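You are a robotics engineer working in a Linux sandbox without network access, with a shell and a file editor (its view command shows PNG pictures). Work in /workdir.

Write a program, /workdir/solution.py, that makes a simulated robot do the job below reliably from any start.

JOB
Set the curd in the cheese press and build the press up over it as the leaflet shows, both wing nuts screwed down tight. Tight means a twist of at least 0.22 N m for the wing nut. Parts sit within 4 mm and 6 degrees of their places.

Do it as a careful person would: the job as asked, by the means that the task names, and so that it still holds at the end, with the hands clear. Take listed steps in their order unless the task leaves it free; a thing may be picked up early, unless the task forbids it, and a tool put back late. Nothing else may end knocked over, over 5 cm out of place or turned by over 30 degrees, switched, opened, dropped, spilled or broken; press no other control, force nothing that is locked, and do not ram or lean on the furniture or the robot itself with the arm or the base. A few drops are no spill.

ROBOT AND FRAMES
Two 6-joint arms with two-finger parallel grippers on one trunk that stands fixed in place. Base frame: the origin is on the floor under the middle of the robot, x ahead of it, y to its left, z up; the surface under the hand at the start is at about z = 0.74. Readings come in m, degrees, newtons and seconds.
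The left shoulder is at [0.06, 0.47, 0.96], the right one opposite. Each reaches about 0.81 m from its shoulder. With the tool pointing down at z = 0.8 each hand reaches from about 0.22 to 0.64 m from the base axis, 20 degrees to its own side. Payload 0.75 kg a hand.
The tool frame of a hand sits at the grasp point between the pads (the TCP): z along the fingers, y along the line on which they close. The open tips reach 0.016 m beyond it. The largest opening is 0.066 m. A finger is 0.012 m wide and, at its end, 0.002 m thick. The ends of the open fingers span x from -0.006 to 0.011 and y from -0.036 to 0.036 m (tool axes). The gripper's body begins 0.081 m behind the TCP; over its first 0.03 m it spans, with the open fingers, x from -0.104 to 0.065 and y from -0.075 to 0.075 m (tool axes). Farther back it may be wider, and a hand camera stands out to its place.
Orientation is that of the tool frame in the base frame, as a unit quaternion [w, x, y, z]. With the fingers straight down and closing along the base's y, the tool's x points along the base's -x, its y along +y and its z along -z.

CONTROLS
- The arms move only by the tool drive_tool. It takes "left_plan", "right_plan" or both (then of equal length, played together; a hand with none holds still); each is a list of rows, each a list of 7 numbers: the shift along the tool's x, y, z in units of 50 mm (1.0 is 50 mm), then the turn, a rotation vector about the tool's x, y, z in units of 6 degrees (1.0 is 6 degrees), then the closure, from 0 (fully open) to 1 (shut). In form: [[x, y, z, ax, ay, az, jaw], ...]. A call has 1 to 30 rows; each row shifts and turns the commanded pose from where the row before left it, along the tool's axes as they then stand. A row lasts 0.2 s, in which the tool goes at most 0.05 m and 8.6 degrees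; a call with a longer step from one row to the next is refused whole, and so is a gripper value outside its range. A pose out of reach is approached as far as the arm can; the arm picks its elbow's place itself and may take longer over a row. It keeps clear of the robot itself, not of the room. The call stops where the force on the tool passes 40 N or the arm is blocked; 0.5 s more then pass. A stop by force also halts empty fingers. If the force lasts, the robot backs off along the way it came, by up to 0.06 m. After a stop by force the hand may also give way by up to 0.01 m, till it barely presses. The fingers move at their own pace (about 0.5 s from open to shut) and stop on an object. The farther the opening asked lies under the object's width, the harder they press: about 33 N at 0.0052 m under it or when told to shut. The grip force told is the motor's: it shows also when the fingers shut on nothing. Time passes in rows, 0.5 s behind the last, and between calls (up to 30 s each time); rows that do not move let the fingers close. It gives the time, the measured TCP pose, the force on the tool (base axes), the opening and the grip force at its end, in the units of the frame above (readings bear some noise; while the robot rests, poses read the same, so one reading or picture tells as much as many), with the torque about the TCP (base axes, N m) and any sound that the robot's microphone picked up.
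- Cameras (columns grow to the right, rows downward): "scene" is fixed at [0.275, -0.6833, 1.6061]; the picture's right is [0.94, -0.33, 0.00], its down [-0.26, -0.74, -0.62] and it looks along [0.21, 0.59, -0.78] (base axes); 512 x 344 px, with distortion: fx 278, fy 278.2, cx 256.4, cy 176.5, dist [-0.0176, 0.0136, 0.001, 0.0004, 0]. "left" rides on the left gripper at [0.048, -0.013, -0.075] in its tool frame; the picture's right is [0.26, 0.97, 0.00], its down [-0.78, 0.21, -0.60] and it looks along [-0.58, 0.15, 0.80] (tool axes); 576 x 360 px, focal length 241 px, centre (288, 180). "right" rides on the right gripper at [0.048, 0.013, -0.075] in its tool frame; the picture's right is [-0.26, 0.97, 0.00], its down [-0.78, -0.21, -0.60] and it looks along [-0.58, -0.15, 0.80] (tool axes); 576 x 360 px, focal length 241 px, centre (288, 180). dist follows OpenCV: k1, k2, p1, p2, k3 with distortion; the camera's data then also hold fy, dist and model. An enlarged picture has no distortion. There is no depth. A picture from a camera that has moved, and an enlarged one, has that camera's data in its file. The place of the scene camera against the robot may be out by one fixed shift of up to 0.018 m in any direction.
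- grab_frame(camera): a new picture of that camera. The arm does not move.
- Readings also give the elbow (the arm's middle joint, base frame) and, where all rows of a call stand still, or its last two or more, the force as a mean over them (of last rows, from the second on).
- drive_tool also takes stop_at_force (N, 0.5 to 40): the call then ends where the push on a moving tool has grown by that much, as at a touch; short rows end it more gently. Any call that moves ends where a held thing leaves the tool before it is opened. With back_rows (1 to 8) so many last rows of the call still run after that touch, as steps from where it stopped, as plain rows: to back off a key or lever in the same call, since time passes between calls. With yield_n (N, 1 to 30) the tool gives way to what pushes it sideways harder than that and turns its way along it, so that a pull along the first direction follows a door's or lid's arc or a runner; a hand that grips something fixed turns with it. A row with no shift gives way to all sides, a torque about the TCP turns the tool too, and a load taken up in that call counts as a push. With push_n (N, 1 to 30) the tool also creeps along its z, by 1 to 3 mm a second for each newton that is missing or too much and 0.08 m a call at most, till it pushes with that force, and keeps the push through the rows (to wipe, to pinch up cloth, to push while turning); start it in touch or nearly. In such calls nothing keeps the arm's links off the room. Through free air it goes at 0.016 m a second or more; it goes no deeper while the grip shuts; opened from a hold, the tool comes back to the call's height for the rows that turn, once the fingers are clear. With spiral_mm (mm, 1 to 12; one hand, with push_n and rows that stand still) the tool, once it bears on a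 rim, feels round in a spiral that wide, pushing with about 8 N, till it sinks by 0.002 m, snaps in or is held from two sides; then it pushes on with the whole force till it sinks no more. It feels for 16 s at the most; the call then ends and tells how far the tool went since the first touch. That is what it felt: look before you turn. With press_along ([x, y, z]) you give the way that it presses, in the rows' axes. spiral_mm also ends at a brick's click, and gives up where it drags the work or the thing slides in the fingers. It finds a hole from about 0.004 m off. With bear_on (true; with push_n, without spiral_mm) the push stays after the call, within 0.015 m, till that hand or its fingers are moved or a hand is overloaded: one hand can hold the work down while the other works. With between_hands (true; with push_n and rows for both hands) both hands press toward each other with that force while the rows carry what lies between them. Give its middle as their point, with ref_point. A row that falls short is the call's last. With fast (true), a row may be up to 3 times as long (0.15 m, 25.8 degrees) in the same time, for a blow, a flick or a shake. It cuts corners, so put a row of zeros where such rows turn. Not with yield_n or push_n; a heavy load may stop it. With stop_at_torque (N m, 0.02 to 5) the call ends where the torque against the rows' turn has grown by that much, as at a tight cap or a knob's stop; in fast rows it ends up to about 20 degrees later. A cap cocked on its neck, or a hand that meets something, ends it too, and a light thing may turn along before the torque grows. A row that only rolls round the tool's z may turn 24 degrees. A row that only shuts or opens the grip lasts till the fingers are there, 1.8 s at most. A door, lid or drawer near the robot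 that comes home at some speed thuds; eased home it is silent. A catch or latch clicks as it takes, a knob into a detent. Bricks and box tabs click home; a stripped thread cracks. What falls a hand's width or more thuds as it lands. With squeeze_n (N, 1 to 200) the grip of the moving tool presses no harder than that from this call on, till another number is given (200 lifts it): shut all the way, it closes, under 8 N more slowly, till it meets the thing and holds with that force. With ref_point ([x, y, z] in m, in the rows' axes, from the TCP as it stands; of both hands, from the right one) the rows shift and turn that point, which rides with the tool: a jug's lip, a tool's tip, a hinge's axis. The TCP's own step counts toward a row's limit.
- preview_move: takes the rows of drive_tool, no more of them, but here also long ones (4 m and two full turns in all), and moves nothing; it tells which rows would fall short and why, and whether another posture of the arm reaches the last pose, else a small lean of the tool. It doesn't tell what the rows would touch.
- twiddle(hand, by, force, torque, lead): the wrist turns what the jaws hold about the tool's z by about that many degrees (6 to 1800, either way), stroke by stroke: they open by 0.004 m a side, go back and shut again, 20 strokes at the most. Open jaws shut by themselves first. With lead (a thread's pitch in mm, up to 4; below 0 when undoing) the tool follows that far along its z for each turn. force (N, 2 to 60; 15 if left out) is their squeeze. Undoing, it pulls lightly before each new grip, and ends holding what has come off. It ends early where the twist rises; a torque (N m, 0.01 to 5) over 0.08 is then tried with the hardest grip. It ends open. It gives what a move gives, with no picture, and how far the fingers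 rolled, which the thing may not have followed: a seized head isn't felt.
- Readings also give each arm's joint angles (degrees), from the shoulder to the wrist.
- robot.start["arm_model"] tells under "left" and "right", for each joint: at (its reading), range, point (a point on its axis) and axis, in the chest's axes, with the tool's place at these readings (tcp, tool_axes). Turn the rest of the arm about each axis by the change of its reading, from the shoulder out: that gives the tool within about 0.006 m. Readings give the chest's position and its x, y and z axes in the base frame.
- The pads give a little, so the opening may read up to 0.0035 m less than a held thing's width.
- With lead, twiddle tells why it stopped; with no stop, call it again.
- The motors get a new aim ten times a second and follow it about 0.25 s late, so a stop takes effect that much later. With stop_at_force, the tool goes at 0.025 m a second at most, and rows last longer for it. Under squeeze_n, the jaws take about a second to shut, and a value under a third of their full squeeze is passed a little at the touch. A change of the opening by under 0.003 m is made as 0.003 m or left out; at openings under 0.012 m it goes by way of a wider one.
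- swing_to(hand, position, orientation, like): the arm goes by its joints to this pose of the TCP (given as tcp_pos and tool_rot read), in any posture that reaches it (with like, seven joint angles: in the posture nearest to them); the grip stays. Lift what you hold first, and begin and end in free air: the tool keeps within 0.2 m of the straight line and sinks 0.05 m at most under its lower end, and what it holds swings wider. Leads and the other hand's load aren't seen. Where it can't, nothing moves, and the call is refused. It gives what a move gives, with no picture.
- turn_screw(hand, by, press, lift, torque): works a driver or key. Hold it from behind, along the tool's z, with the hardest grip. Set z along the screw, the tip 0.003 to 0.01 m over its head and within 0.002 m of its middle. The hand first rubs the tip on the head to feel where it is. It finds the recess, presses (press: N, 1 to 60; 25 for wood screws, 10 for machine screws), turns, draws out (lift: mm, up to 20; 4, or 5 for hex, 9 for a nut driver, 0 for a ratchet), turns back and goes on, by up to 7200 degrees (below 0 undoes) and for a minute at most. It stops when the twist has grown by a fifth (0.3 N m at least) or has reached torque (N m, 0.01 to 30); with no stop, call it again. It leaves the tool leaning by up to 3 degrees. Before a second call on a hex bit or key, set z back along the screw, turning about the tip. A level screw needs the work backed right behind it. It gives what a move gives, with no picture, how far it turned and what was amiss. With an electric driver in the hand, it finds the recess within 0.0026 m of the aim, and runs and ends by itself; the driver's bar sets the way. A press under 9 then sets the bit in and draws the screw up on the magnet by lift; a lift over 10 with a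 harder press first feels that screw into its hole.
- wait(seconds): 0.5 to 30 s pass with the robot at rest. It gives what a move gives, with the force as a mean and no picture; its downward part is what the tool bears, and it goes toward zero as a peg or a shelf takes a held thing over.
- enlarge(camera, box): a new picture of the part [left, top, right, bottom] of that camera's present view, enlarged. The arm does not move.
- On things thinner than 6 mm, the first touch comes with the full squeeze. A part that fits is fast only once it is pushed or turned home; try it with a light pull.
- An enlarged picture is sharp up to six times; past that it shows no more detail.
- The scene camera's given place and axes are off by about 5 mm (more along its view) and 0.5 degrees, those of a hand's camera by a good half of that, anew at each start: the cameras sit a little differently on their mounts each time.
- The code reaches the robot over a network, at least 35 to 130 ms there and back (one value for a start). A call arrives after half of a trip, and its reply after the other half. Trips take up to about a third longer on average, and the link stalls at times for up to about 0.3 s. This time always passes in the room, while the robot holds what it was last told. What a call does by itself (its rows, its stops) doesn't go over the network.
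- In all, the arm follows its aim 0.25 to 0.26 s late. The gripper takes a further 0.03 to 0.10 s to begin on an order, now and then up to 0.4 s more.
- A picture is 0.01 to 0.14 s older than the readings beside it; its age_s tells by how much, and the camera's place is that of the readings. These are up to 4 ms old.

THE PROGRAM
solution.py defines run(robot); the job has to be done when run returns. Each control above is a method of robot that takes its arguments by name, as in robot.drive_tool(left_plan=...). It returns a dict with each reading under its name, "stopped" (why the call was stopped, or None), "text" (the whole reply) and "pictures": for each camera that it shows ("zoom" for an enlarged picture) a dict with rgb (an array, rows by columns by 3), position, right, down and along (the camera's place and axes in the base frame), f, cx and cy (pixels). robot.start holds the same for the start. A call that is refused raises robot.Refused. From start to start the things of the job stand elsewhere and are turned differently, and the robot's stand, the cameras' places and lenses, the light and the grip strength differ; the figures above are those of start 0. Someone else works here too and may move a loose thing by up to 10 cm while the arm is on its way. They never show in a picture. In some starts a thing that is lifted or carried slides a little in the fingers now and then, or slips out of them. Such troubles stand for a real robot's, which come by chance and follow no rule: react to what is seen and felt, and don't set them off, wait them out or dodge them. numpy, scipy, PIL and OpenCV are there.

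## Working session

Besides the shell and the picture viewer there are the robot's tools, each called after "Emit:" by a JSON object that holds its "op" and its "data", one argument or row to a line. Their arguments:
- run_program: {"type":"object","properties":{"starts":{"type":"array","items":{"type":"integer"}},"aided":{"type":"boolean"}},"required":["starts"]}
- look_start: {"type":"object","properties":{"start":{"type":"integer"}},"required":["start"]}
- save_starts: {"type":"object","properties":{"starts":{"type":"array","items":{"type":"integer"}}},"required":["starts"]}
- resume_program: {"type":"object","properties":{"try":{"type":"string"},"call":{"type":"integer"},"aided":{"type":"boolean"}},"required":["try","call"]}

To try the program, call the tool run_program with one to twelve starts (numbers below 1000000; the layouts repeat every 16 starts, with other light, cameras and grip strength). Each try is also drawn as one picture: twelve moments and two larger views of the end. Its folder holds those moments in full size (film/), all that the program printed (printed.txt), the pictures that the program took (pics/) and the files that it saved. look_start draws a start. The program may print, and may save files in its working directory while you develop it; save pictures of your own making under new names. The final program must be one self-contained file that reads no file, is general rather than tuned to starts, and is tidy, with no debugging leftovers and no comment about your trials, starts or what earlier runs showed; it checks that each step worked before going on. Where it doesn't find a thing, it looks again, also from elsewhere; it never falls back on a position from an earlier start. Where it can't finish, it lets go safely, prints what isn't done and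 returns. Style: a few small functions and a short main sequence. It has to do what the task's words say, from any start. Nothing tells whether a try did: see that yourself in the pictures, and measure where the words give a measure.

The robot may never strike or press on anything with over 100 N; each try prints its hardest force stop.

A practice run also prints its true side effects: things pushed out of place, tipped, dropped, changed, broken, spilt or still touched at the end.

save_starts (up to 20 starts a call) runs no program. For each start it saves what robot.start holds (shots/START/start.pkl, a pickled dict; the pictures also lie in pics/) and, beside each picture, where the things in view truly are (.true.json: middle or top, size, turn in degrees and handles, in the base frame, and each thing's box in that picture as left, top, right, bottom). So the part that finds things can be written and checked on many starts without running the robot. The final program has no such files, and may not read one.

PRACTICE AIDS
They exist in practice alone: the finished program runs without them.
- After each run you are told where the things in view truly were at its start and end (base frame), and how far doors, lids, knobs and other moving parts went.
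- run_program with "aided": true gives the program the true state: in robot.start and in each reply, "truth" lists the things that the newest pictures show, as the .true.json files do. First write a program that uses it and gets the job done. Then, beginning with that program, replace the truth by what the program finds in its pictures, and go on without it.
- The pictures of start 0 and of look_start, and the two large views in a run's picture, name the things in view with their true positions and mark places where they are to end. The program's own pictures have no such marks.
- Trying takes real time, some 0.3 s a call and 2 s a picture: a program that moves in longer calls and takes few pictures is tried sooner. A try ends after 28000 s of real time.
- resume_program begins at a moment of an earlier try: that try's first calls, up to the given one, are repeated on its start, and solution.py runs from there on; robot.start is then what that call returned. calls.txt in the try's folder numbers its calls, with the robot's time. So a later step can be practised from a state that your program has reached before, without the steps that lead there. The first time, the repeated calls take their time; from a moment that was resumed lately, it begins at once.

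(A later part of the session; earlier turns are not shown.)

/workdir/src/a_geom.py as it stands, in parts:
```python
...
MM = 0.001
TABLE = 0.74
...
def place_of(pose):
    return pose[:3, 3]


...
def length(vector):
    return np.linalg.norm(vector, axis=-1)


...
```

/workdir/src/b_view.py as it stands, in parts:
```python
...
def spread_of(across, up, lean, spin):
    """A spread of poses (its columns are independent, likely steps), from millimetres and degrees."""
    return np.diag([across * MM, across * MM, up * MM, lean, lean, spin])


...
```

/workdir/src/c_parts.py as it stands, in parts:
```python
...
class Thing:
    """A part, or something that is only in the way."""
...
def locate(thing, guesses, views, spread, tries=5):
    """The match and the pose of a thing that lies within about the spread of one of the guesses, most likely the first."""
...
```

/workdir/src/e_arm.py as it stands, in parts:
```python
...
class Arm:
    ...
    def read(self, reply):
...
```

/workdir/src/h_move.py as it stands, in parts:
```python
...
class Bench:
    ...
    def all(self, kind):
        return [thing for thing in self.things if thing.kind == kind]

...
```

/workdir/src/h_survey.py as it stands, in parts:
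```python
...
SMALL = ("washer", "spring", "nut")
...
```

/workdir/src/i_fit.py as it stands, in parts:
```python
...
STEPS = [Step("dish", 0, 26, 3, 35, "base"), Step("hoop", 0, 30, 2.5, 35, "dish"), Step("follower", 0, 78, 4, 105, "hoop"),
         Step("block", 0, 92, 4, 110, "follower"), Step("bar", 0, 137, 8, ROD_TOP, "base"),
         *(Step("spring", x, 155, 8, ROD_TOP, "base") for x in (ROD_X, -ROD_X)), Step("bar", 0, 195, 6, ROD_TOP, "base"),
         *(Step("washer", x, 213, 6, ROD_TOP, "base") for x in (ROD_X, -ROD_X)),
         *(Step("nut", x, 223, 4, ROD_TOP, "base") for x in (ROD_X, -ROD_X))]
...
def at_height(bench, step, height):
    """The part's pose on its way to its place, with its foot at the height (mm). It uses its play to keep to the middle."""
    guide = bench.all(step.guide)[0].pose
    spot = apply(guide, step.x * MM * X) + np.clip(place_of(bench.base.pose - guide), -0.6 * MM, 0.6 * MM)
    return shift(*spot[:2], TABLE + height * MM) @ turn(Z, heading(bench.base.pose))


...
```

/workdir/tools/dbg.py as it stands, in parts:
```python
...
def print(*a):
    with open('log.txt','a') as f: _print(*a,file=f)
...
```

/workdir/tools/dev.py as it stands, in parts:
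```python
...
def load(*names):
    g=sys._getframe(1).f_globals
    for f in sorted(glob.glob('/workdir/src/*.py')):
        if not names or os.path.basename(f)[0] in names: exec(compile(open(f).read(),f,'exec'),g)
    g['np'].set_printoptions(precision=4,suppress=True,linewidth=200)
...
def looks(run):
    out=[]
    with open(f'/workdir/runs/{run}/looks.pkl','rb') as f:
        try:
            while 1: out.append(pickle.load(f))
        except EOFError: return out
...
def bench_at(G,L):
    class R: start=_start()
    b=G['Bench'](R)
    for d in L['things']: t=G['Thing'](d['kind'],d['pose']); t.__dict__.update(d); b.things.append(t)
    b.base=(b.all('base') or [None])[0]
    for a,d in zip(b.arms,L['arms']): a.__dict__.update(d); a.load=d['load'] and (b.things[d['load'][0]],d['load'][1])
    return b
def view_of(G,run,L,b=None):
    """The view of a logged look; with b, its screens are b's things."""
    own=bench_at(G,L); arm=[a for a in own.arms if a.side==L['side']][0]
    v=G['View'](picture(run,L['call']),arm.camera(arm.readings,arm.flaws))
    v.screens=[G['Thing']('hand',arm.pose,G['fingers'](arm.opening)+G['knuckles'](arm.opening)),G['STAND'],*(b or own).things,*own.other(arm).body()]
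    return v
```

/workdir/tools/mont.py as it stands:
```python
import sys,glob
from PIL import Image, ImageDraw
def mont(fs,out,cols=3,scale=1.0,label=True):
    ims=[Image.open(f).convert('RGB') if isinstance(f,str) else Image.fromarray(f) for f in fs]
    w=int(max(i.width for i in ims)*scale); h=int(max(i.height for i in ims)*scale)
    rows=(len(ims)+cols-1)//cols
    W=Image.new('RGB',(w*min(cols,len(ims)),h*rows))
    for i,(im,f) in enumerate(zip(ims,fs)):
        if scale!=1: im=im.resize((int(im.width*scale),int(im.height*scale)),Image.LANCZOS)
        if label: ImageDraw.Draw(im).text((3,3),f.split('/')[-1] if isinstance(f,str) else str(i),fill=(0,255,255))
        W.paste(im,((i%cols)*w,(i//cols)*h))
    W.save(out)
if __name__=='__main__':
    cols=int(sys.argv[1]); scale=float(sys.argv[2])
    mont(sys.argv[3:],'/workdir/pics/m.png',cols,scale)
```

```bash
cd /workdir/tools; cat > t33.py <<'E'
from dev import *
load()
np.set_printoptions(precision=1,suppress=True)
for run in sys.argv[1:]:
    Ls=[L for L in looks(run) if 'come_near' in L['by']]
    log=open(f'/workdir/runs/{run}/log.txt').read().splitlines()
    plans=[(int(l.split()[-1]),l) for l in log if l.startswith('PLAN')]
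    for k,(c,l) in enumerate(plans):
        kind=l.split()[1]
        if kind not in SMALL: continue
        nxt=plans[k+1][0] if k+1<len(plans) else 1e9
        two=[L for L in Ls if c<L['call']<nxt][:2]
        if len(two)<2: continue
        b=bench_at(globals(),two[0]); p=np.array(l.split('[')[1].split(']')[0].split(),float)*MM+TABLE*Z
        t=min(b.all(kind),key=lambda t:length(place_of(t.pose)-p)); vs=[view_of(globals(),run,L,b) for L in two]
        b2=bench_at(globals(),two[1]); t2=min(b2.all(kind),key=lambda t:length(place_of(t.pose)-p))
        out=[]
        for views,g in (([vs[0]],t.pose),([vs[1]],t2.pose),(vs,t2.pose)):
            s,P=locate(t,[g],views,spread_of(3,3,0.5,4)); out.append('%.2f %s'%(s,place_of(P-t.pose)*1e3))
        s,P=locate(t,[t2.pose],vs[1:],spread_of(3,.7,0.5,4))
        miss=any('missed' in x and c<int(x.split('call')[1].split()[0])<=nxt for x in log if x.startswith('TROUBLE'))
        print(run,c,kind,'z%3.0f'%(p[2]*1e3-740),' '.join(l.split(']')[1].split()[:7]),'| old %.2f %s'%(s,place_of(P-t.pose)*1e3),'| 1:',out[0],'| 2:',out[1],'| both',out[2],'MISS'*miss,flush=True)
E
export OMP_NUM_THREADS=1; (timeout 280 python3 t33.py 046_start68 046_start64 046_start72 044_start60 044_start61 > /tmp/a.txt 2>&1 &  timeout 280 python3 t33.py 046_start66 046_start74 044_start62 044_start23 044_start44 > /tmp/b.txt 2>&1; wait); cat /tmp/a.txt /tmp/b.txt
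```

```text
046_start68 448 spring z -3 tilt 0 yaw -0 left lean 50 | old 0.53 [ 0.3 -2.1 -0.3] | 1: 0.60 [ 0.5 -3.1 -1.5] | 2: 0.53 [ 0.3 -2.8 -1.9] | both 0.57 [ 0.4 -2.7 -1.8] 
046_start68 512 spring z  9 tilt 91 yaw -179 left lean 50 | old 0.45 [ 2.6 -0.7 -0.7] | 1: 0.57 [-3.2 -0.5 -4.5] | 2: 0.62 [-1.4 -0.5 -3.4] | both 0.61 [-2.  -0.5 -3.7] 
046_start68 577 spring z -3 tilt 0 yaw 0 right lean 10 | old 0.45 [ 0.8 -0.8 -0.2] | 1: 0.42 [ 0.2 -1.  -2.5] | 2: 0.52 [ 0.1 -0.7 -3.2] | both 0.50 [ 0.4 -0.8 -3.6] 
046_start68 713 washer z 16 tilt 0 yaw -0 right lean 40 | old 0.53 [-0.5 -5.  -0.8] | 1: 0.79 [ 0.5 -1.2 -3.4] | 2: 0.81 [ 0.4 -1.6 -2.8] | both 0.66 [ 0.4 -3.6 -1.6] 
046_start68 804 washer z 16 tilt 0 yaw 0 right lean 40 | old 0.44 [-0.4 -5.7 -0.8] | 1: 0.83 [ 0.3 -1.1 -3.4] | 2: 0.80 [-0.1 -1.7 -3.1] | both 0.81 [ 0.3 -0.6 -3.8] MISS
046_start68 1051 washer z 13 tilt 24 yaw 83 right lean 50 | old 0.55 [ 2.6 -3.6 -0.2] | 1: 0.59 [ 2.8 -0.7 -2.4] | 2: 0.53 [ 3.  -2.8 -0.9] | both 0.62 [ 2.9 -0.7 -2.6] MISS
046_start68 1347 washer z  8 tilt 0 yaw 120 right lean 10 | old 0.62 [ 3.2  0.  -0.5] | 1: 0.21 [ 1.1 -0.3  0. ] | 2: 0.00 [ 3.   0.5 -2.1] | both 0.00 [ 2.9  0.5 -2.3] 
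046_start68 1673 washer z 12 tilt 19 yaw -143 right lean 10 | old 0.49 [ 1.7  3.3 -0.2] | 1: 0.59 [ 1.6  2.2 -0.8] | 2: 0.52 [ 1.8  3.1 -1.3] | both 0.56 [ 2.   2.8 -2. ] MISS
046_start64 403 spring z -3 tilt 0 yaw 0 right lean 40 | old 0.53 [-0.9  1.2 -0.1] | 1: 0.54 [-1.2  2.8 -1.9] | 2: 0.53 [-0.9  1.2 -0.2] | both 0.51 [-0.8  1.6 -0.1] 
046_start64 454 spring z -3 tilt 0 yaw 0 right lean 0 | old 0.56 [ 2.6 -0.   0.1] | 1: 0.53 [ 2.6  0.2 -2.1] | 2: 0.54 [ 2.3  0.  -0.7] | both 0.55 [ 2.8  0.  -3.1] 
046_start64 597 washer z 16 tilt 0 yaw -180 right lean 40 | old 0.65 [0.2 0.8 0.8] | 1: 0.81 [ 0.7 -1.2  2. ] | 2: 0.80 [ 0.8 -1.1  1.8] | both 0.80 [ 0.6 -0.6  1.6] 
046_start64 650 washer z 16 tilt 0 yaw -168 right lean 0 | old 0.60 [ 0.3 -0.2  0.3] | 1: 0.80 [-0.3 -0.1  2.7] | 2: 0.83 [-0.5 -0.2  2.9] | both 0.84 [-0.3 -0.2  2.8] 
046_start64 684 nut z  8 tilt 88 yaw -32 right lean 74 | old 0.61 [0.4 0.4 0.4] | 1: 0.61 [0.1 0.3 1. ] | 2: 0.65 [0.4 0.2 1.2] | both 0.66 [0.4 0.2 1.3] 
046_start64 705 nut z  8 tilt 90 yaw -151 right lean 50 | old 0.53 [-0.   0.5  0.1] | 1: 0.51 [0.2 0.2 0.6] | 2: 0.53 [1.1 0.5 1.2] | both 0.52 [0.4 0.3 0.5] MISS
046_start64 733 nut z  8 tilt 90 yaw -2 right lean 90 | old 0.69 [0.3 0.2 0.1] | 1: 0.60 [0.4 0.1 1.8] | 2: 0.69 [0.3 0.1 0.5] | both 0.69 [ 0.2 -0.   1.1] 
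046_start64 756 nut z  8 tilt 89 yaw 114 right lean 80 | old 0.58 [0.  0.2 0.2] | 1: 0.67 [-0.5 -0.3  2. ] | 2: 0.60 [ 0.1 -0.   0.9] | both 0.64 [-0.3 -0.4  2.3] MISS
046_start64 786 nut z 13 tilt 122 yaw -122 right lean 90 | old 0.67 [-0.2 -0.6 -0.3] | 1: 0.65 [-0.4 -0.7 -0.6] | 2: 0.67 [-0.3 -0.8 -0.6] | both 0.68 [-0.4 -0.5 -0.3] 
046_start64 808 nut z  8 tilt 91 yaw -94 right lean 70 | old 0.56 [-0.2 -0.5 -0. ] | 1: 0.56 [ 0.2 -0.1  1.2] | 2: 0.59 [-0.2 -0.5  0.6] | both 0.55 [-0.1 -0.2  1. ] 
046_start64 841 nut z  8 tilt 90 yaw 138 right lean 70 | old 0.58 [-0.2  0.3  0.1] | 1: 0.60 [-0.2  0.2  1.4] | 2: 0.61 [-0.1  0.1  1.7] | both 0.63 [-0.2  0.2  1.5] MISS
046_start64 874 nut z  8 tilt 90 yaw 170 right lean 70 | old 0.62 [-0.1 -0.3  0.2] | 1: 0.55 [-0.1 -0.4  0.6] | 2: 0.65 [ 0.  -0.4  0.6] | both 0.63 [ 0.1 -0.4  0.9] 
046_start72 419 spring z -3 tilt 0 yaw 0 left lean 0 | old 0.67 [ 1.  -0.1 -0.4] | 1: 0.65 [ 0.7  0.4 -1.4] | 2: 0.67 [ 1.  -0.2 -0.6] | both 0.66 [ 0.7  0.3 -1.4] 
046_start72 478 spring z -3 tilt 0 yaw 0 right lean 20 | old 0.62 [-1.1  0.7 -0.1] | 1: 0.52 [-0.3  0.8 -0.6] | 2: 0.63 [-1.1  0.8 -0.5] | both 0.52 [-0.3  0.7 -0.5] 
046_start72 578 washer z 16 tilt 0 yaw -0 right lean 50 | old 0.84 [-0.  -1.5  1.3] | 1: 0.84 [-0.1 -1.6  1.2] | 2: 0.84 [-0.1 -1.7  1.4] | both 0.85 [-0.1 -1.5  1.2] 
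046_start72 612 washer z 16 tilt 0 yaw -0 right lean 10 | old 0.88 [-0.4 -0.   1.2] | 1: 0.90 [-0.8 -0.1  2.5] | 2: 0.90 [-1.   0.1  2.3] | both 0.89 [-0.5 -0.1  1.8] 
046_start72 646 nut z  9 tilt 92 yaw 134 right lean 90 | old 0.44 [-0.5 -0.9  0.1] | 1: 0.54 [-1.5 -0.8  1.7] | 2: 0.52 [-1.7 -1.1  1.8] | both 0.52 [-1.4 -0.8  1.5] 
046_start72 697 nut z 16 tilt 89 yaw 95 right lean 80 | old 0.53 [ 0.5 -0.6  0.1] | 1: 0.58 [-0.1 -0.4  1.2] | 2: 0.61 [-0.3 -0.7  1.2] | both 0.61 [-0.5 -0.7  1.7] 
046_start72 732 nut z  8 tilt 89 yaw -40 right lean 70 | old 0.64 [ 0.2 -0.4  0.2] | 1: 0.62 [-0.5 -0.   0.9] | 2: 0.62 [-0.5  0.1  1.6] | both 0.65 [-0.5  0.2  1.7] 
044_start60 470 spring z -3 tilt 0 yaw -0 right lean 10 | old 0.46 [-0.4  0.9 -0.1] | 1: 0.52 [-0.7  1.7 -3.1] | 2: 0.53 [-1.1  1.3 -3.2] | both 0.48 [-0.6  1.5 -2.6] 
044_start60 494 spring z -3 tilt 0 yaw -0 right lean 20 | old 0.54 [ 1.8 -0.2 -0.1] | 1: 0.56 [ 1.2 -0.  -2.1] | 2: 0.54 [ 1.7 -0.2 -0.8] | both 0.54 [ 1.5 -0.1 -1.7] 
044_start60 516 spring z -3 tilt 0 yaw 60 left lean 10 | old 0.62 [ 2.  -2.7 -0. ] | 1: 0.61 [ 1.6 -2.7  0.1] | 2: 0.62 [ 2.2 -3.1 -1.3] | both 0.64 [ 1.9 -3.  -0.6] 
044_start60 566 spring z -3 tilt 0 yaw 30 left lean 0 | old 0.70 [ 0.6 -1.4 -0.1] | 1: 0.66 [ 0.4 -0.9 -0. ] | 2: 0.70 [ 0.6 -1.4 -0.4] | both 0.68 [ 0.5 -1.  -0.6] 
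044_start60 681 washer z 16 tilt 0 yaw 0 right lean 50 | old 0.84 [-0.2 -1.8  0.3] | 1: 0.86 [-0.4 -1.8  0.1] | 2: 0.84 [-0.2 -1.9  0.3] | both 0.84 [-0.5 -3.2  0.7] 
044_start60 725 washer z 16 tilt 0 yaw 0 right lean 0 | old 0.82 [-0.6  0.1  0.5] | 1: 0.82 [-0.7  0.4  0.3] | 2: 0.82 [-0.6  0.1  0.7] | both 0.81 [-0.8  0.2  0.9] 
044_start60 755 washer z  0 tilt 0 yaw 60 left lean 0 | old 0.75 [-0.   1.2  0.4] | 1: 0.76 [0.  1.  0.6] | 2: 0.75 [-0.   1.2  0.5] | both 0.77 [0.1 1.  0.2] 
044_start60 792 nut z  9 tilt 93 yaw -171 right lean 60 | old 0.57 [-0.3 -0.1  0.2] | 1: 0.58 [-0.3 -0.1  0.2] | 2: 0.61 [-0.1  0.1  1. ] | both 0.61 [-0.3 -0.1  0.3] 
044_start60 827 nut z  8 tilt 91 yaw -87 left lean 80 | old 0.54 [0.5 0.7 0.3] | 1: 0.58 [0.4 1.2 1.3] | 2: 0.55 [0.6 0.8 0.5] | both 0.58 [0.4 1.  0.9] 
044_start61 459 spring z -3 tilt 0 yaw -0 left lean 20 | old 0.46 [-1.1  0.6 -0.3] | 1: 0.61 [-0.6  0.1 -2. ] | 2: 0.51 [-1.6  0.6 -2.7] | both 0.47 [-1.   0.5 -0.3] 
044_start61 511 spring z  9 tilt 63 yaw -180 right lean 50 | old 0.41 [-7.9 -0.4 -0.1] | 1: 0.44 [-3.7 -0.7 -3.5] | 2: 0.44 [-4.7 -0.9 -3.2] | both 0.40 [-3.7 -0.5 -3.8] MISS
044_start61 582 spring z  9 tilt 88 yaw -178 right lean 70 | old 0.44 [-1.8  2.1 -0. ] | 1: 0.37 [-1.1 -0.5 -2.7] | 2: 0.47 [-3.4  1.9  2.1] | both 0.46 [-1.4  2.1 -0.8] 
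044_start61 674 washer z 16 tilt 0 yaw -0 right lean 30 | old 0.87 [ 6.8 -0.8  2.3] | 1: 0.88 [ 5.4 -0.5  2.5] | 2: 0.88 [ 6.4 -0.8  2.6] | both 0.62 [ 6.4 -0.8  2.6] 
044_start61 707 washer z 16 tilt 0 yaw 0 right lean 0 | old 0.66 [ 8.4 -0.4  0.7] | 1: 0.85 [8.2 0.3 2.9] | 2: 0.84 [ 7.9 -0.3  2.5] | both 0.70 [ 7.9 -0.3  2.5] 
044_start61 742 nut z  8 tilt 90 yaw 103 left lean 40 | old 0.62 [-0.2 -1.   0.9] | 1: 0.63 [-0.1  0.3  1.4] | 2: 0.63 [-0.3 -0.6  1.6] | both 0.56 [ 0.4 -0.3  0.6] 
044_start61 800 nut z  8 tilt 89 yaw 95 right lean 70 | old 0.61 [-0.8  0.2  0.5] | 1: 0.61 [-0.2  0.1  3. ] | 2: 0.62 [-0.8  0.1  0.8] | both 0.56 [-0.6  0.4  1.5] 
046_start66 436 spring z -3 tilt 0 yaw -0 right lean 50 | old 0.57 [-1.5 -0.9 -0.1] | 1: 0.59 [-2.7 -0.2 -0.8] | 2: 0.57 [-1.5 -0.9 -0.1] | both 0.55 [-3.2 -0.1 -1.7] 
046_start66 485 spring z -3 tilt 0 yaw -0 right lean 20 | old 0.52 [-3.7 -0.2  0. ] | 1: 0.45 [-3.6 -0.3 -1.1] | 2: 0.51 [-4.  -0.4 -0.9] | both 0.51 [-3.7 -0.2 -1.5] 
046_start66 723 washer z 16 tilt 0 yaw -0 right lean 40 | old 0.80 [0.  0.6 1.1] | 1: 0.78 [0.2 0.9 1. ] | 2: 0.80 [0.1 1.1 1.4] | both 0.79 [0.2 1.6 1.6] 
046_start66 760 washer z 16 tilt 0 yaw 0 right lean 10 | old 0.75 [-0.5 -0.   1. ] | 1: 0.74 [-0.9  0.2  2.2] | 2: 0.76 [-1.   0.2  1.9] | both 0.77 [-0.8  0.1  1.7] 
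046_start66 796 nut z  8 tilt 87 yaw -37 right lean 70 | old 0.65 [-0.6  0.5  0.6] | 1: 0.68 [-0.4  0.6  1.2] | 2: 0.64 [-0.4  1.   2.9] | both 0.68 [-0.5  0.6  1. ] 
046_start66 833 nut z 13 tilt 122 yaw -28 right lean 90 | old 0.67 [ 0.4 -0.3  0.2] | 1: 0.74 [-0.2  0.6  2.3] | 2: 0.68 [-0.8  0.4  2. ] | both 0.62 [ 1.1 -0.   0.2] 
046_start66 855 nut z  8 tilt 89 yaw -7 right lean 40 | old 0.46 [ 0.4 -0.1  0.1] | 1: 0.43 [0.3 0.2 0.7] | 2: 0.48 [0.2 0.2 0.6] | both 0.48 [0.2 0.3 0.8] 
046_start66 887 nut z  8 tilt 89 yaw 5 right lean 80 | old 0.56 [ 0.4 -0.   0.3] | 1: 0.69 [-0.8 -0.1  2.2] | 2: 0.69 [-0.6 -0.2  1.9] | both 0.71 [-0.6 -0.1  2. ] 
046_start66 927 nut z  0 tilt 0 yaw 83 right lean 20 | old 0.54 [0.3 1.2 0.4] | 1: 0.55 [0.3 1.4 0.8] | 2: 0.55 [0.3 1.5 0.8] | both 0.58 [0.3 1.4 0.9] 
046_start74 462 spring z -3 tilt 0 yaw 0 right lean 40 | old 0.56 [-0.2  0.1 -0.1] | 1: 0.59 [ 0.3  1.  -0.7] | 2: 0.56 [-0.2  0.1 -0.2] | both 0.50 [-0.2  2.1 -3. ] 
046_start74 501 spring z  9 tilt 90 yaw -26 right lean 50 | old 0.42 [-0.6  1.6 -0.6] | 1: 0.44 [ 1.6 -0.7 -3.5] | 2: 0.52 [ 1.5 -0.1 -2. ] | both 0.48 [ 1.  -0.  -2.5] 
046_start74 553 spring z -3 tilt 0 yaw 0 right lean 0 | old 0.57 [ 0.4 -0.7 -0.1] | 1: 0.57 [ 1.1  0.1 -2.5] | 2: 0.58 [ 1.  -0.5 -1.1] | both 0.59 [ 1.1 -0.4 -1.5] 
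046_start74 659 washer z 16 tilt 0 yaw 0 right lean 40 | old 0.84 [1.  2.1 0.4] | 1: 0.84 [1.7 2.2 0.7] | 2: 0.84 [1.  2.  0.4] | both 0.70 [1.6 1.8 0.3] 
046_start74 699 washer z 16 tilt 0 yaw 0 right lean 0 | old 0.68 [ 0.5 -0.1  0.4] | 1: 0.83 [0.2 0.  2.5] | 2: 0.83 [-0.1  0.1  2.5] | both 0.84 [0.2 0.1 2. ] 
046_start74 757 washer z  0 tilt 0 yaw -0 right lean 20 | old 0.78 [ 1.1 -0.4  0. ] | 1: 0.76 [ 1.4 -0.4 -0.1] | 2: 0.78 [ 1.1 -0.4  0.1] | both 0.75 [ 1.9 -0.5  0.6] 
046_start74 796 nut z  8 tilt 86 yaw 32 right lean 110 | old 0.54 [-0.1 -2.1  0. ] | 1: 0.55 [ 0.4 -1.2 -0.2] | 2: 0.54 [-0.6 -2.2  0.6] | both 0.56 [-0.  -1.7  0.1] 
046_start74 820 nut z  8 tilt 90 yaw 156 right lean 50 | old 0.63 [ 0.6 -0.4  0.6] | 1: 0.67 [ 0.7 -0.9  2.8] | 2: 0.70 [ 0.4 -1.   2.7] | both 0.69 [ 0.6 -1.4  3.7] 
046_start74 872 nut z  8 tilt 91 yaw -174 right lean 70 | old 0.55 [-0.3 -0.6  0.5] | 1: 0.63 [0.  1.6 2.4] | 2: 0.71 [-0.   1.5  2.4] | both 0.70 [0.  1.6 2.5] 
044_start62 461 spring z -3 tilt 0 yaw 0 left lean 10 | old 0.62 [-0.1  0.5  0.1] | 1: 0.60 [-0.3  0.7 -0. ] | 2: 0.62 [-0.1  0.5  0.7] | both 0.61 [-0.1  0.7  1. ] 
044_start62 525 spring z -3 tilt 0 yaw 0 left lean 10 | old 0.63 [ 0.9 -1.6  0.2] | 1: 0.62 [ 0.7 -1.8  0. ] | 2: 0.63 [ 0.8 -1.4  0.5] | both 0.65 [ 0.8 -1.4  0.3] 
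044_start62 729 washer z 16 tilt 0 yaw 0 right lean 0 | old 0.84 [-0.8  0.4 -0.2] | 1: 0.83 [-1.1  0.1 -0.6] | 2: 0.84 [-0.8  0.4 -0.2] | both 0.78 [-1.1  0.3  0.3] 
044_start62 753 washer z  0 tilt 0 yaw 60 left lean 0 | old 0.74 [0.3 0.6 0.8] | 1: 0.79 [0.1 0.7 1.9] | 2: 0.78 [0.1 0.9 2. ] | both 0.81 [0.1 0.8 2. ] 
044_start62 778 washer z213 tilt 0 yaw 133 left lean 10 | old 0.60 [-0.   0.4  0.4] | 1: 0.77 [-0.5 -0.6  2.5] | 2: 0.75 [-0.5 -0.7  2.7] | both 0.78 [-0.5 -0.7  2.7] 
044_start62 812 washer z 16 tilt 0 yaw 0 right lean 50 | old 0.84 [-1.5 -1.9 -0.9] | 1: 0.82 [-1.5 -0.8 -1.6] | 2: 0.81 [-1.5 -1.3 -1.2] | both 0.83 [-1.7 -2.5 -0.8] 
044_start62 856 washer z  0 tilt 0 yaw -84 right lean 0 | old 0.79 [-0.6 -0.1  0.2] | 1: 0.77 [-0.6 -0.2  0.2] | 2: 0.79 [-0.7 -0.1  0.4] | both 0.80 [-0.6 -0.2  0.3] 
044_start62 883 washer z  0 tilt 0 yaw 60 left lean 0 | old 0.68 [0.6 0.2 0.6] | 1: 0.80 [0.2 0.9 2.1] | 2: 0.77 [0.3 0.7 2.3] | both 0.80 [0.3 0.7 2.3] 
044_start62 916 nut z  8 tilt 90 yaw 49 right lean 70 | old 0.58 [-0.4 -0.1  0.1] | 1: 0.54 [-0.2  0.2  0.2] | 2: 0.60 [-0.5 -0.2  1. ] | both 0.61 [-0.4 -0.1  0.9] 
044_start62 952 nut z  8 tilt 88 yaw 96 right lean 90 | old 0.58 [ 0.9 -0.6 -0.3] | 1: 0.62 [ 0.9  0.4 -2.3] | 2: 0.63 [ 1.2  0.  -1.7] | both 0.61 [ 0.9 -0.2 -0.7] 
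044_start23 389 spring z -3 tilt 0 yaw -0 right lean 40 | old 0.55 [-1.   1.6  0. ] | 1: 0.57 [-0.9  2.1 -1.3] | 2: 0.54 [-1.   1.7 -0.2] | both 0.56 [-1.   1.9 -1.1] 
044_start23 414 spring z -3 tilt 0 yaw -45 left lean 10 | old 0.58 [ 2.3 -0.1 -0.5] | 1: 0.64 [ 2.2  0.1 -1.5] | 2: 0.60 [ 2.6 -0.3 -1.6] | both 0.64 [ 2.6 -0.3 -2. ] 
044_start23 462 spring z -3 tilt 0 yaw 0 right lean 20 | old 0.37 [ 0.9 -0.9 -0.3] | 1: 0.49 [ 0.3 -0.8 -2. ] | 2: 0.36 [ 1.  -0.9 -3.4] | both 0.40 [ 0.3 -0.9 -2.2] 
044_start23 499 spring z -3 tilt 0 yaw 0 right lean 30 | old 0.41 [-0.5 -0.7 -0.1] | 1: 0.46 [-1.  -1.2 -2.6] | 2: 0.39 [-0.5 -0.8 -1.5] | both 0.41 [-0.7 -0.9 -1.8] 
044_start23 598 washer z 16 tilt 0 yaw -0 right lean 0 | old 0.84 [-1.1 -0.2  0.4] | 1: 0.80 [-0.8 -0.2  0.3] | 2: 0.84 [-1.1 -0.2  0.5] | both 0.83 [-0.8 -0.2  0. ] 
044_start23 623 washer z  0 tilt 0 yaw -0 left lean 0 | old 0.77 [-1.2  0.6 -0.1] | 1: 0.77 [-1.1  0.5 -0.2] | 2: 0.77 [-1.2  0.6 -0.1] | both 0.79 [-1.1  0.5 -0.2] 
044_start23 657 washer z 16 tilt 0 yaw -0 right lean 20 | old 0.89 [-1.  -0.1  0.1] | 1: 0.89 [-1.  -0.2  0.2] | 2: 0.89 [-1.  -0.1  0.1] | both 0.92 [-0.9 -0.2  0. ] 
044_start23 689 nut z 14 tilt 131 yaw -93 right lean 140 | old 0.49 [-0.6  0.5  0.4] | 1: 0.63 [-0.7 -1.1  2.5] | 2: 0.66 [-0.8 -0.7  2.4] | both 0.63 [-0.9 -1.5  3.6] 
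044_start23 712 nut z  8 tilt 92 yaw 175 right lean 60 | old 0.56 [-0.1  0.2  0. ] | 1: 0.60 [ 0.6 -0.   1.2] | 2: 0.61 [ 0.4 -0.1  1.6] | both 0.61 [0.5 0.  1.3] MISS
044_start23 744 nut z  8 tilt 89 yaw -33 right lean 80 | old 0.55 [0.7 1.2 0.6] | 1: 0.58 [0.3 0.5 1.4] | 2: 0.61 [0.1 0.5 1.7] | both 0.63 [-0.3  0.4  2.1] 
044_start23 776 nut z  8 tilt 91 yaw 118 right lean 40 | old 0.04 [-1.5 -1.7  0.1] | 1: 0.67 [-1.4 -2.8 -0.3] | 2: 0.12 [ 0.5 -3.   6.4] | both 0.34 [-1.9 -3.6  0.1] 
044_start23 805 nut z  8 tilt 89 yaw 158 right lean 80 | old 0.67 [-0.3 -0.5 -0.1] | 1: 0.63 [-0.2 -0.3 -0.3] | 2: 0.67 [-0.3 -0.5 -0.1] | both 0.67 [-0.2 -0.5 -0.1] 
044_start44 540 spring z -3 tilt 0 yaw -0 right lean 50 | old 0.46 [ 1.9 -1.1  0. ] | 1: 0.52 [ 3.3 -1.8 -1.8] | 2: 0.46 [ 2.  -1.1 -0.2] | both 0.47 [ 1.8 -1.2  0.2] 
044_start44 590 spring z -3 tilt 0 yaw -0 right lean 50 | old 0.54 [ 3.2 -0.5 -0.3] | 1: 0.60 [ 2.9 -1.6 -1.2] | 2: 0.54 [ 3.1 -0.6 -0.6] | both 0.58 [ 3.  -1.3 -0.9] 
044_start44 721 washer z 16 tilt 0 yaw -0 right lean 50 | old 0.84 [ 0.6 -1.3  0.4] | 1: 0.85 [ 0.4 -1.5  0.5] | 2: 0.84 [ 0.6 -1.3  0.4] | both 0.87 [ 0.4 -1.5  0.4] 
044_start44 755 washer z 16 tilt 0 yaw 0 right lean 50 | old 0.85 [ 1.1 -1.1  0.5] | 1: 0.85 [ 0.7 -1.   0.4] | 2: 0.85 [ 1.1 -1.1  0.5] | both 0.84 [ 0.8 -1.9  0.7] 
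044_start44 793 nut z  8 tilt 89 yaw 66 right lean 50 | old 0.68 [0.5 0.1 0.4] | 1: 0.65 [0.1 0.1 0.5] | 2: 0.69 [0.7 0.1 0.9] | both 0.66 [ 0.6 -0.   0.9] 
044_start44 828 nut z  8 tilt 90 yaw 130 left lean 90 | old 0.60 [0.2 0.6 0.3] | 1: 0.65 [ 0.5  0.1 -0.9] | 2: 0.60 [0.2 0.8 0.7] | both 0.64 [0.1 0.8 0.7] 
```

```bash
cd /workdir/tools; cat > t34.py <<'E'
from dev import *
import re
load()
np.set_printoptions(precision=1,suppress=True)
for run in sys.argv[1:]:
    Ls=[L for L in looks(run) if L['by'][-1]=='find_mouth' or L['by'][-2:]==['find_mouth','look']]
    log=open(f'/workdir/runs/{run}/log.txt').read().splitlines()
    for f in sorted(glob.glob(f'/workdir/runs/{run}/ck*_mouth*.pkl')):
        c=pickle.load(open(f,'rb')); step=STEPS[c['extra']['step']]
        if step.kind not in('washer','nut','spring'): continue
        two=[L for L in Ls if L['call']<c['call']][-2:]
        views=[]
        b=bench_at(globals(),two[0]); guide=b.base; ign=['base']
        if step.kind=='nut': guide=Thing("rod's end",at_height(b,step,0)); ign+=['washer']
        for L in two:
            v=view_of(globals(),run,L); v.screens=[s for s in v.screens if s.kind not in ign or s.kind=='washer' and not s.fitted]; views.append(v)
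        i=[k for k,l in enumerate(log) if l.startswith('  mouth') ]
        k=[k for k in i if any('call %d'%c['call'] in x for x in log[k-1:k])][0]
        sinks=[]
        for l in log[k+1:]:
            if l.startswith('PLAN'): break
            if l.startswith('  sink'): sinks.append([float(x) for x in re.findall(r'-?\d+\.\d*',l)[:3]])
        S=np.array(sinks).reshape(-1,3); ins=S[S[:,0]<(219 if step.kind=='spring' else 229.5)]
        m0=place_of(c['extra']['mouth']-at_height(b,step,step.entry))*1e3
        out=[]
        for sp in ((2.5,1),(3,2.5)):
            s,P=locate(guide,[guide.pose],views,spread_of(*sp,0.01,0.01)); out.append('%.2f %s'%(s,place_of(P-guide.pose)*1e3))
        print(run,c['call'],step.kind,two[0]['side'],'run',m0,'| old',out[0],'| new',out[1],'| pecks',len(S),'true xy',(m0[:2]+ins[:,1:].mean(0)) if len(ins) else '?',flush=True)
E
export OMP_NUM_THREADS=1; (timeout 400 python3 t34.py 046_start68 046_start64 046_start72 044_start60 044_start61 > /tmp/a.txt 2>&1 &  timeout 400 python3 t34.py 046_start66 046_start74 044_start62 044_start23 044_start44 > /tmp/b.txt 2>&1; wait); cat /tmp/a.txt /tmp/b.txt
```

```text
046_start68 470 spring left run [ 0.4 -1.2  0.3] | old 0.50 [ 0.4 -1.2  0.3] | new 0.51 [ 0.4 -1.2  0.3] | pecks 11 true xy [ 4.8 -0.4]
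046_start68 532 spring left run [ 1.5 -1.4  0.1] | old 0.51 [ 1.5 -1.4  0.1] | new 0.51 [ 1.5 -1.4  0.1] | pecks 14 true xy [ 2.3 -1.4]
046_start68 597 spring right run [ 0.6 -1.2  0.6] | old 0.42 [ 0.7 -1.3  0.7] | new 0.44 [ 0.8 -1.3  0.9] | pecks 12 true xy [-0.5  0.5]
046_start68 735 washer right run [ 0.7 -4.1  1.4] | old 0.41 [ 0.7 -4.1  1.4] | new 0.41 [ 0.7 -4.2 -2.7] | pecks 13 true xy ?
046_start64 423 spring right run [-0.1 -0.5 -0. ] | old 0.51 [-0.1 -0.5 -0. ] | new 0.51 [-0.3 -0.4  0.4] | pecks 9 true xy [0.  0.2]
046_start64 473 spring right run [-1.8  1.   0.6] | old 0.48 [-1.8  1.   0.6] | new 0.48 [-1.8  1.   0.7] | pecks 12 true xy [-0.   1.8]
046_start64 616 washer right run [-1.4 -1.2 -0.1] | old 0.46 [-1.4 -1.1 -0.1] | new 0.46 [-1.4 -1.1 -0.1] | pecks 6 true xy [-3.1 -0.1]
046_start64 670 washer right run [-1.3  0.   0.6] | old 0.48 [-1.3  0.   0.6] | new 0.48 [-1.3  0.   0.6] | pecks 2 true xy [-0.2 -0.2]
046_start64 893 nut right run [-4.  -0.4 -0.3] | old 0.28 [-4.  -0.4 -0.3] | new 0.29 [-4.2 -0.4 -0.3] | pecks 3 true xy [-1.4 -0.7]
046_start72 439 spring left run [-0.9  0.4  0.9] | old 0.54 [-0.9  0.4  0.9] | new 0.53 [-0.9  0.4  1. ] | pecks 12 true xy [ 1.2 -0.6]
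046_start72 499 spring right run [ 0.2  0.9 -0. ] | old 0.46 [ 0.2  0.9 -0. ] | new 0.47 [ 0.2  1.  -0.1] | pecks 8 true xy [0.5 0.5]
046_start72 598 washer right run [-1.3 -2.8 -1.5] | old 0.37 [-1.3 -2.9  0.1] | new 0.40 [-1.3 -2.8 -4. ] | pecks 1 true xy [-1.3 -3.6]
046_start72 632 washer right run [-0.3 -0.2  0.2] | old 0.54 [-0.3 -0.2  0.1] | new 0.53 [-0.5 -0.3  0.6] | pecks 2 true xy [-0.8 -0.3]
046_start72 716 nut right run [-1.6 -2.4  1.2] | old 0.57 [-1.6 -2.4  1.1] | new 0.58 [-1.6 -2.5  1.5] | pecks 2 true xy [-0.7 -1.5]
046_start72 752 nut right run [ 0.5 -0.4 -0. ] | old 0.30 [ 0.5 -0.4 -0. ] | new 0.30 [ 0.5 -0.5 -0. ] | pecks 2 true xy [ 0.3 -0.2]
044_start60 535 spring left run [-2.   0.7 -0.2] | old 0.52 [-2.   0.7 -0.2] | new 0.53 [-2.   0.8 -0.2] | pecks 10 true xy [ 0.3 -0.3]
044_start60 586 spring left run [ 0.5 -0.6  0.1] | old 0.53 [ 0.5 -0.6  0.1] | new 0.53 [ 0.5 -0.6  0.1] | pecks 8 true xy [ 1.8 -1.3]
044_start60 701 washer right run [-0.9 -1.2  0.5] | old 0.31 [-0.9 -1.2  0.5] | new 0.33 [-1.  -1.2  1.8] | pecks 6 true xy [0.6 1.7]
044_start60 775 washer left run [ 0.8 -0.6  0.9] | old 0.49 [ 0.8 -0.6  0.9] | new 0.48 [ 0.8 -0.6  0.9] | pecks 3 true xy [ 1.4 -1.3]
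044_start60 810 nut right run [-1.3 -0.5  0.8] | old 0.46 [-1.3 -0.5  0.8] | new 0.46 [-1.4 -0.5  0.8] | pecks 2 true xy [-1.  -0.7]
044_start60 845 nut left run [ 0.  -2.   0.8] | old 0.50 [ 0.  -2.   0.8] | new 0.51 [-0.  -2.   0.9] | pecks 2 true xy [-0.8 -1.2]
044_start61 480 spring left run [0.4 0.2 0.6] | old 0.57 [0.4 0.2 0.6] | new 0.57 [0.4 0.2 0.7] | pecks 9 true xy [0.5 1.9]
044_start61 600 spring right run [-0.   1.2 -0.1] | old 0.48 [-0.   1.2 -0.1] | new 0.48 [-0.   1.2 -0.1] | pecks 8 true xy [0.7 0. ]
044_start61 692 washer right run [-0.6 -1.1 -0.4] | old 0.36 [-0.6 -1.1 -0.4] | new 0.36 [-0.6 -1.1 -0.4] | pecks 2 true xy [-0.2 -0.1]
044_start61 726 washer right run [-0.8 -0.   0.9] | old 0.49 [-0.8 -0.   0.9] | new 0.50 [-0.9 -0.   1.1] | pecks 2 true xy [-0.5  0.2]
044_start61 761 nut left run [-0.3  0.6  1.3] | old 0.55 [-0.3  0.6  1.3] | new 0.55 [-0.4  0.6  1.4] | pecks 2 true xy [ 0.3 -0.2]
044_start61 817 nut right run [-0.3 -0.   0.2] | old 0.47 [-0.3 -0.   0.2] | new 0.46 [-0.3 -0.1  0.2] | pecks 2 true xy [-0.8  0.9]
046_start66 454 spring right run [-0.9 -1.5  0.4] | old 0.49 [-0.9 -1.5  0.4] | new 0.47 [-1.  -1.5  0.5] | pecks 10 true xy [-0.7 -0.3]
046_start66 504 spring right run [-1.5  0.4  0.1] | old 0.47 [-1.5  0.4  0.1] | new 0.46 [-1.4  0.3  0.3] | pecks 11 true xy [-1.9  0.1]
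046_start66 741 washer right run [-1.7 -1.9  0.1] | old 0.45 [-1.7 -1.9 -1.3] | new 0.47 [-1.7 -1.9 -1.2] | pecks 3 true xy [-1.8 -2.6]
046_start66 781 washer right run [-1.4 -0.1  0.1] | old 0.53 [-1.4 -0.1  0.1] | new 0.53 [-1.4 -0.1  0.1] | pecks 2 true xy [-2.3 -0.6]
046_start66 815 nut right run [-2.6 -2.1 -0.1] | old 0.36 [-2.6 -2.1 -0.1] | new 0.37 [-2.7 -2.1 -0.1] | pecks 2 true xy [-2.3 -1.6]
046_start66 944 nut right run [-1.8  0.1  1.4] | old 0.57 [-1.8  0.1  1.4] | new 0.57 [-1.8  0.1  1.4] | pecks 1 true xy [-2.2 -0.8]
046_start74 522 spring right run [-1.4 -1.2 -0.3] | old 0.46 [-1.4 -1.2 -0.3] | new 0.48 [-1.4 -1.3 -0.4] | pecks 10 true xy [-0.6 -0.4]
046_start74 571 spring right run [-0.1  1.3 -0.1] | old 0.55 [-0.1  1.3 -0.1] | new 0.55 [-0.1  1.3 -0.1] | pecks 15 true xy [1.8 2.4]
046_start74 682 washer right run [-2.1 -2.5 -0.8] | old 0.44 [-2.1 -2.5 -0.8] | new 0.43 [-2.1 -2.5 -0.8] | pecks 2 true xy [-2.2 -2.4]
046_start74 717 washer right run [-0.5  0.5  0.2] | old 0.53 [-0.5  0.5  0.2] | new 0.53 [-0.5  0.5  0.3] | pecks 4 true xy [-0.7  2. ]
046_start74 779 washer right run [-0.9  0.   0.6] | old 0.51 [-0.9  0.   0.6] | new 0.52 [-0.9  0.   0.6] | pecks 3 true xy [-0.4  0.6]
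046_start74 840 nut right run [-1.1 -3.3 -1.1] | old 0.43 [-1.1 -3.3 -1.1] | new 0.42 [-1.1 -3.3 -1.1] | pecks 4 true xy [-0.8 -2.2]
046_start74 891 nut right run [2.1 1.2 0.5] | old 0.51 [2.1 1.2 0.5] | new 0.51 [2.1 1.2 0.5] | pecks 1 true xy [1.3 1.2]
044_start62 481 spring left run [ 0.4 -0.5 -0.3] | old 0.49 [ 0.4 -0.5 -0.3] | new 0.51 [ 0.5 -0.4  1.7] | pecks 14 true xy [ 0.9 -1.1]
044_start62 542 spring left run [-2.4  1.4  1.2] | old 0.48 [-2.4  1.4  1.2] | new 0.48 [-2.4  1.4  1.3] | pecks 35 true xy [0.5 0.1]
044_start62 795 washer left run [0.6 0.5 1.5] | old 0.49 [0.7 0.5 1.5] | new 0.49 [0.6 0.5 1.6] | pecks 3 true xy [ 1.2 -0. ]
044_start62 832 washer right run [-0.3 -0.6  0.2] | old 0.41 [-0.3 -0.6  0.1] | new 0.41 [-0.3 -0.6  0.1] | pecks 2 true xy ?
044_start62 901 washer left run [-1.2  0.9  1.3] | old 0.54 [-1.2  0.9  1.3] | new 0.55 [-1.2  0.9  1.4] | pecks 2 true xy [-1.6  0.8]
044_start62 936 nut right run [ 1.8 -1.   1.2] | old 0.34 [ 1.8 -1.   1.2] | new 0.34 [ 1.8 -1.   1.2] | pecks 2 true xy [ 2.4 -0.4]
044_start62 974 nut right run [-0.1  1.5 -0.2] | old 0.32 [ 0.1  1.9 -0. ] | new 0.37 [ 0.3  2.6 -0. ] | pecks 11 true xy [-1.4 -0.9]
044_start23 433 spring left run [-0.8  0.  -0.2] | old 0.58 [-0.8  0.  -0.2] | new 0.58 [-0.8  0.  -0.2] | pecks 8 true xy [ 1.1 -0.7]
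044_start23 518 spring right run [-0.2 -0.1  0. ] | old 0.47 [-0.2 -0.  -0. ] | new 0.47 [-0.1 -0.2  0.8] | pecks 11 true xy [-0.3  0.2]
044_start23 643 washer left run [-1.3 -0.5 -0.2] | old 0.50 [-1.3 -0.5 -0.2] | new 0.50 [-1.3 -0.5 -0.3] | pecks 2 true xy [-1.3 -0.2]
044_start23 675 washer right run [-0.   0.4  0.1] | old 0.49 [-0.   0.4  0.1] | new 0.49 [-0.   0.4  0.1] | pecks 2 true xy [0.  0.3]
044_start23 761 nut right run [ 0.2 -1.2 -1. ] | old 0.40 [ 0.2 -1.2 -0.8] | new 0.45 [ 0.3 -1.1 -1.1] | pecks 2 true xy [ 0.9 -1.2]
044_start23 823 nut right run [-1.  -0.3  0.1] | old 0.49 [-0.9 -0.3  0.2] | new 0.47 [-1.  -0.3  0.1] | pecks 3 true xy [-1.  -0.9]
044_start44 559 spring right run [-0.2 -0.9 -0. ] | old 0.54 [-0.2 -0.9 -0. ] | new 0.54 [-0.2 -0.9 -0. ] | pecks 10 true xy [-0.6  0.4]
044_start44 613 spring right run [ 1.7 -2.4  1.4] | old 0.48 [ 1.7 -2.4  1.4] | new 0.50 [ 1.7 -2.4  1.5] | pecks 11 true xy [ 2.4 -0.1]
044_start44 739 washer right run [-1.3 -1.6 -1.5] | old 0.36 [-1.3 -1.6 -1.5] | new 0.36 [-1.3 -1.7 -2.7] | pecks 2 true xy [-0.9 -1.8]
044_start44 776 washer right run [ 1.2 -2.5 -1. ] | old 0.45 [ 1.2 -2.5 -1. ] | new 0.45 [ 1.2 -2.4 -1.1] | pecks 2 true xy [ 1.9 -2.6]
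044_start44 812 nut right run [-1.4 -2.3  0.8] | old 0.43 [-1.4 -2.3  0.8] | new 0.43 [-1.4 -2.3  0.8] | pecks 2 true xy [-1.6 -2.3]
044_start44 847 nut left run [-0.5 -0.9  1.7] | old 0.47 [-0.5 -0.9  1.8] | new 0.52 [-0.6 -0.8  2.1] | pecks 1 true xy [-0.5 -0.4]
```

```bash
cd /workdir; R=runs/046_start68; python3 tools/mont.py 3 1.0 $(ls $R/o*{210,211,212,214,220,221,223,224,225}_*.jpg | sort); sed -n '/^def best/,/^def /p' src/a_geom.py; cat src/j_nuts.py
```

```text
def best(scored, count=1):
    """The first few of the tuples, ordered by the score that each begins with."""
    return sorted(scored, key=lambda entry: -entry[0])[:count]


def length(vector):


# ---------------------------------------------------------------- screwing the nuts down

# The half-open fingers push the wings round like a pin spanner. The twist read includes up to 0.2 N m of friction.
SPANNER, CLEAR_OF_WINGS, WING_LEAD, STROKE_END = 0.024, 0.056, 31, 120
TWIST_STOP, TWIST_READ, PITCH, WASHER_TOP = 0.32, 0.55, 1.25, 216


def bearing(arm, point):
    x, y, _ = point - arm.shoulder
    return math.degrees(math.atan2(y, x))


def spanner_pose(arm, foot, lean, spin):
    """The tool's pose with its fingertips on either side of a nut's hub."""
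    return (shift(*foot + 16 * MM * Z) @ turn(Z, bearing(arm, foot)) @ turn(Y, 180 - lean) @ turn(Z, spin)
            @ shift(-2.7 * MM, 0, -7 * MM))


def spanner_arm(arms, foot):
    """The arm that reaches a nut with the least lean, and that lean; None if none does."""
    for lean, arm in itertools.product((0, 4, 8, 12, 15), arms):
        if angles_for(arm.shoulder, spanner_pose(arm, foot, lean, 0))[2] > 28:
            return arm, lean
    return None


def look_at_nut(bench, arm, nut):
    """The nut's pose as the hand over it sees it."""
    view = look(bench, arm, corners_of(nut, 0.01)).of(bench.base)
    score, pose = locate(nut, [nut.pose @ turn(Z, angle) for angle in (0, -15, 15)], [view], spread_of(1.2, 1.5, 0.3, 8))
    if score < 0.3:
        raise Trouble("a nut is not to be seen on its rod")
    return shift(*place_of(pose)) @ turn(Z, heading(pose))


def twist_home(arm):
    """Leans on the wings a little harder each time. Tells whether the nut stood the whole twist."""
    for lead in (1.5, 2, 2.5, 3, 3, 3, 3):
        arm.drive([arm.angles + [0, 0, 0, 0, 0, lead]], 0.02, learn=0)
        if arm.torque[2] > TWIST_READ:
            return True
    return False


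def stroke(bench, arm, nut, lean):
    """Turns a nut by up to half a turn. Tells whether it has come tight."""
    seen = look_at_nut(bench, arm, nut)
    foot = place_of(seen)
    start = (bearing(arm, foot) - heading(seen) - 70 + 160) % 180 - 160
    poses = np.array([spanner_pose(arm, foot, lean, spin) for spin in np.linspace(start, STROKE_END, 16)])
    arm.drive(angles_for(arm.shoulder, poses[:1]), 0.03)
    arm.settle(poses[0], 1.2 * MM)
    arm.grip(SPANNER)
    tight = not arm.glide(poses[1:], learn=0, stop_at_torque=TWIST_STOP) and twist_home(arm)
    turned = max(arm.angles[5] - start - 70 + WING_LEAD, 0)
    nut.pose = shift(0, 0, -turned / 360 * PITCH * MM) @ nut.pose @ turn(Z, heading(seen) - heading(nut.pose) - turned)
    arm.drive([arm.angles - [0, 0, 0, 0, 0, 12]], 0.02, learn=0)
    arm.grip(CLEAR_OF_WINGS)
    return tight


def sight_nut(bench, nut):
    """Measures a nut on its rod. Gives its height (mm) over the place where its washer belongs."""
    sight_on_press(bench, nut, np.array([nut.pose @ turn(Z, angle) for angle in range(0, 180, 20)]))
    return foot_height(nut) - WASHER_TOP


def turn_nut(bench, nut, strokes):
    """Gives a nut so many strokes at the most. Tells whether it has come tight."""
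    reach = spanner_arm(bench.arms, place_of(nut.pose))
    if not reach:
        raise Trouble("a nut is out of reach")
    arm, lean = reach
    arm.grip(CLEAR_OF_WINGS)
    go(bench, arm, [shift(0, 0, 0.03) @ spanner_pose(arm, place_of(nut.pose), lean, spin) for spin in (90, 0, -90)])
    tight = any(stroke(bench, arm, nut, lean) for _ in range(strokes))
    raise_hand(arm, LIFT)
    return tight


def run_down(bench, nut):
    """Runs a nut down to its washer."""
    for _ in range(3):
        gap = sight_nut(bench, nut)
        if gap < 2.5:
            return
        turn_nut(bench, nut, round(2 * (gap - 0.7) / PITCH))
    raise Trouble("a nut does not go down its rod")


def tighten(bench, nuts):
    """Works the nuts by turns, so that the bars stay level, until each has stood the twist with the other tight."""
    results = []
    for nut in 6 * nuts:
        gap = sight_nut(bench, nut)
        results.append(turn_nut(bench, nut, 3) and abs(gap) < 3.5)
        if sum(results[-3:]) == 3:
            return
    raise Trouble("the nuts do not come tight")
```

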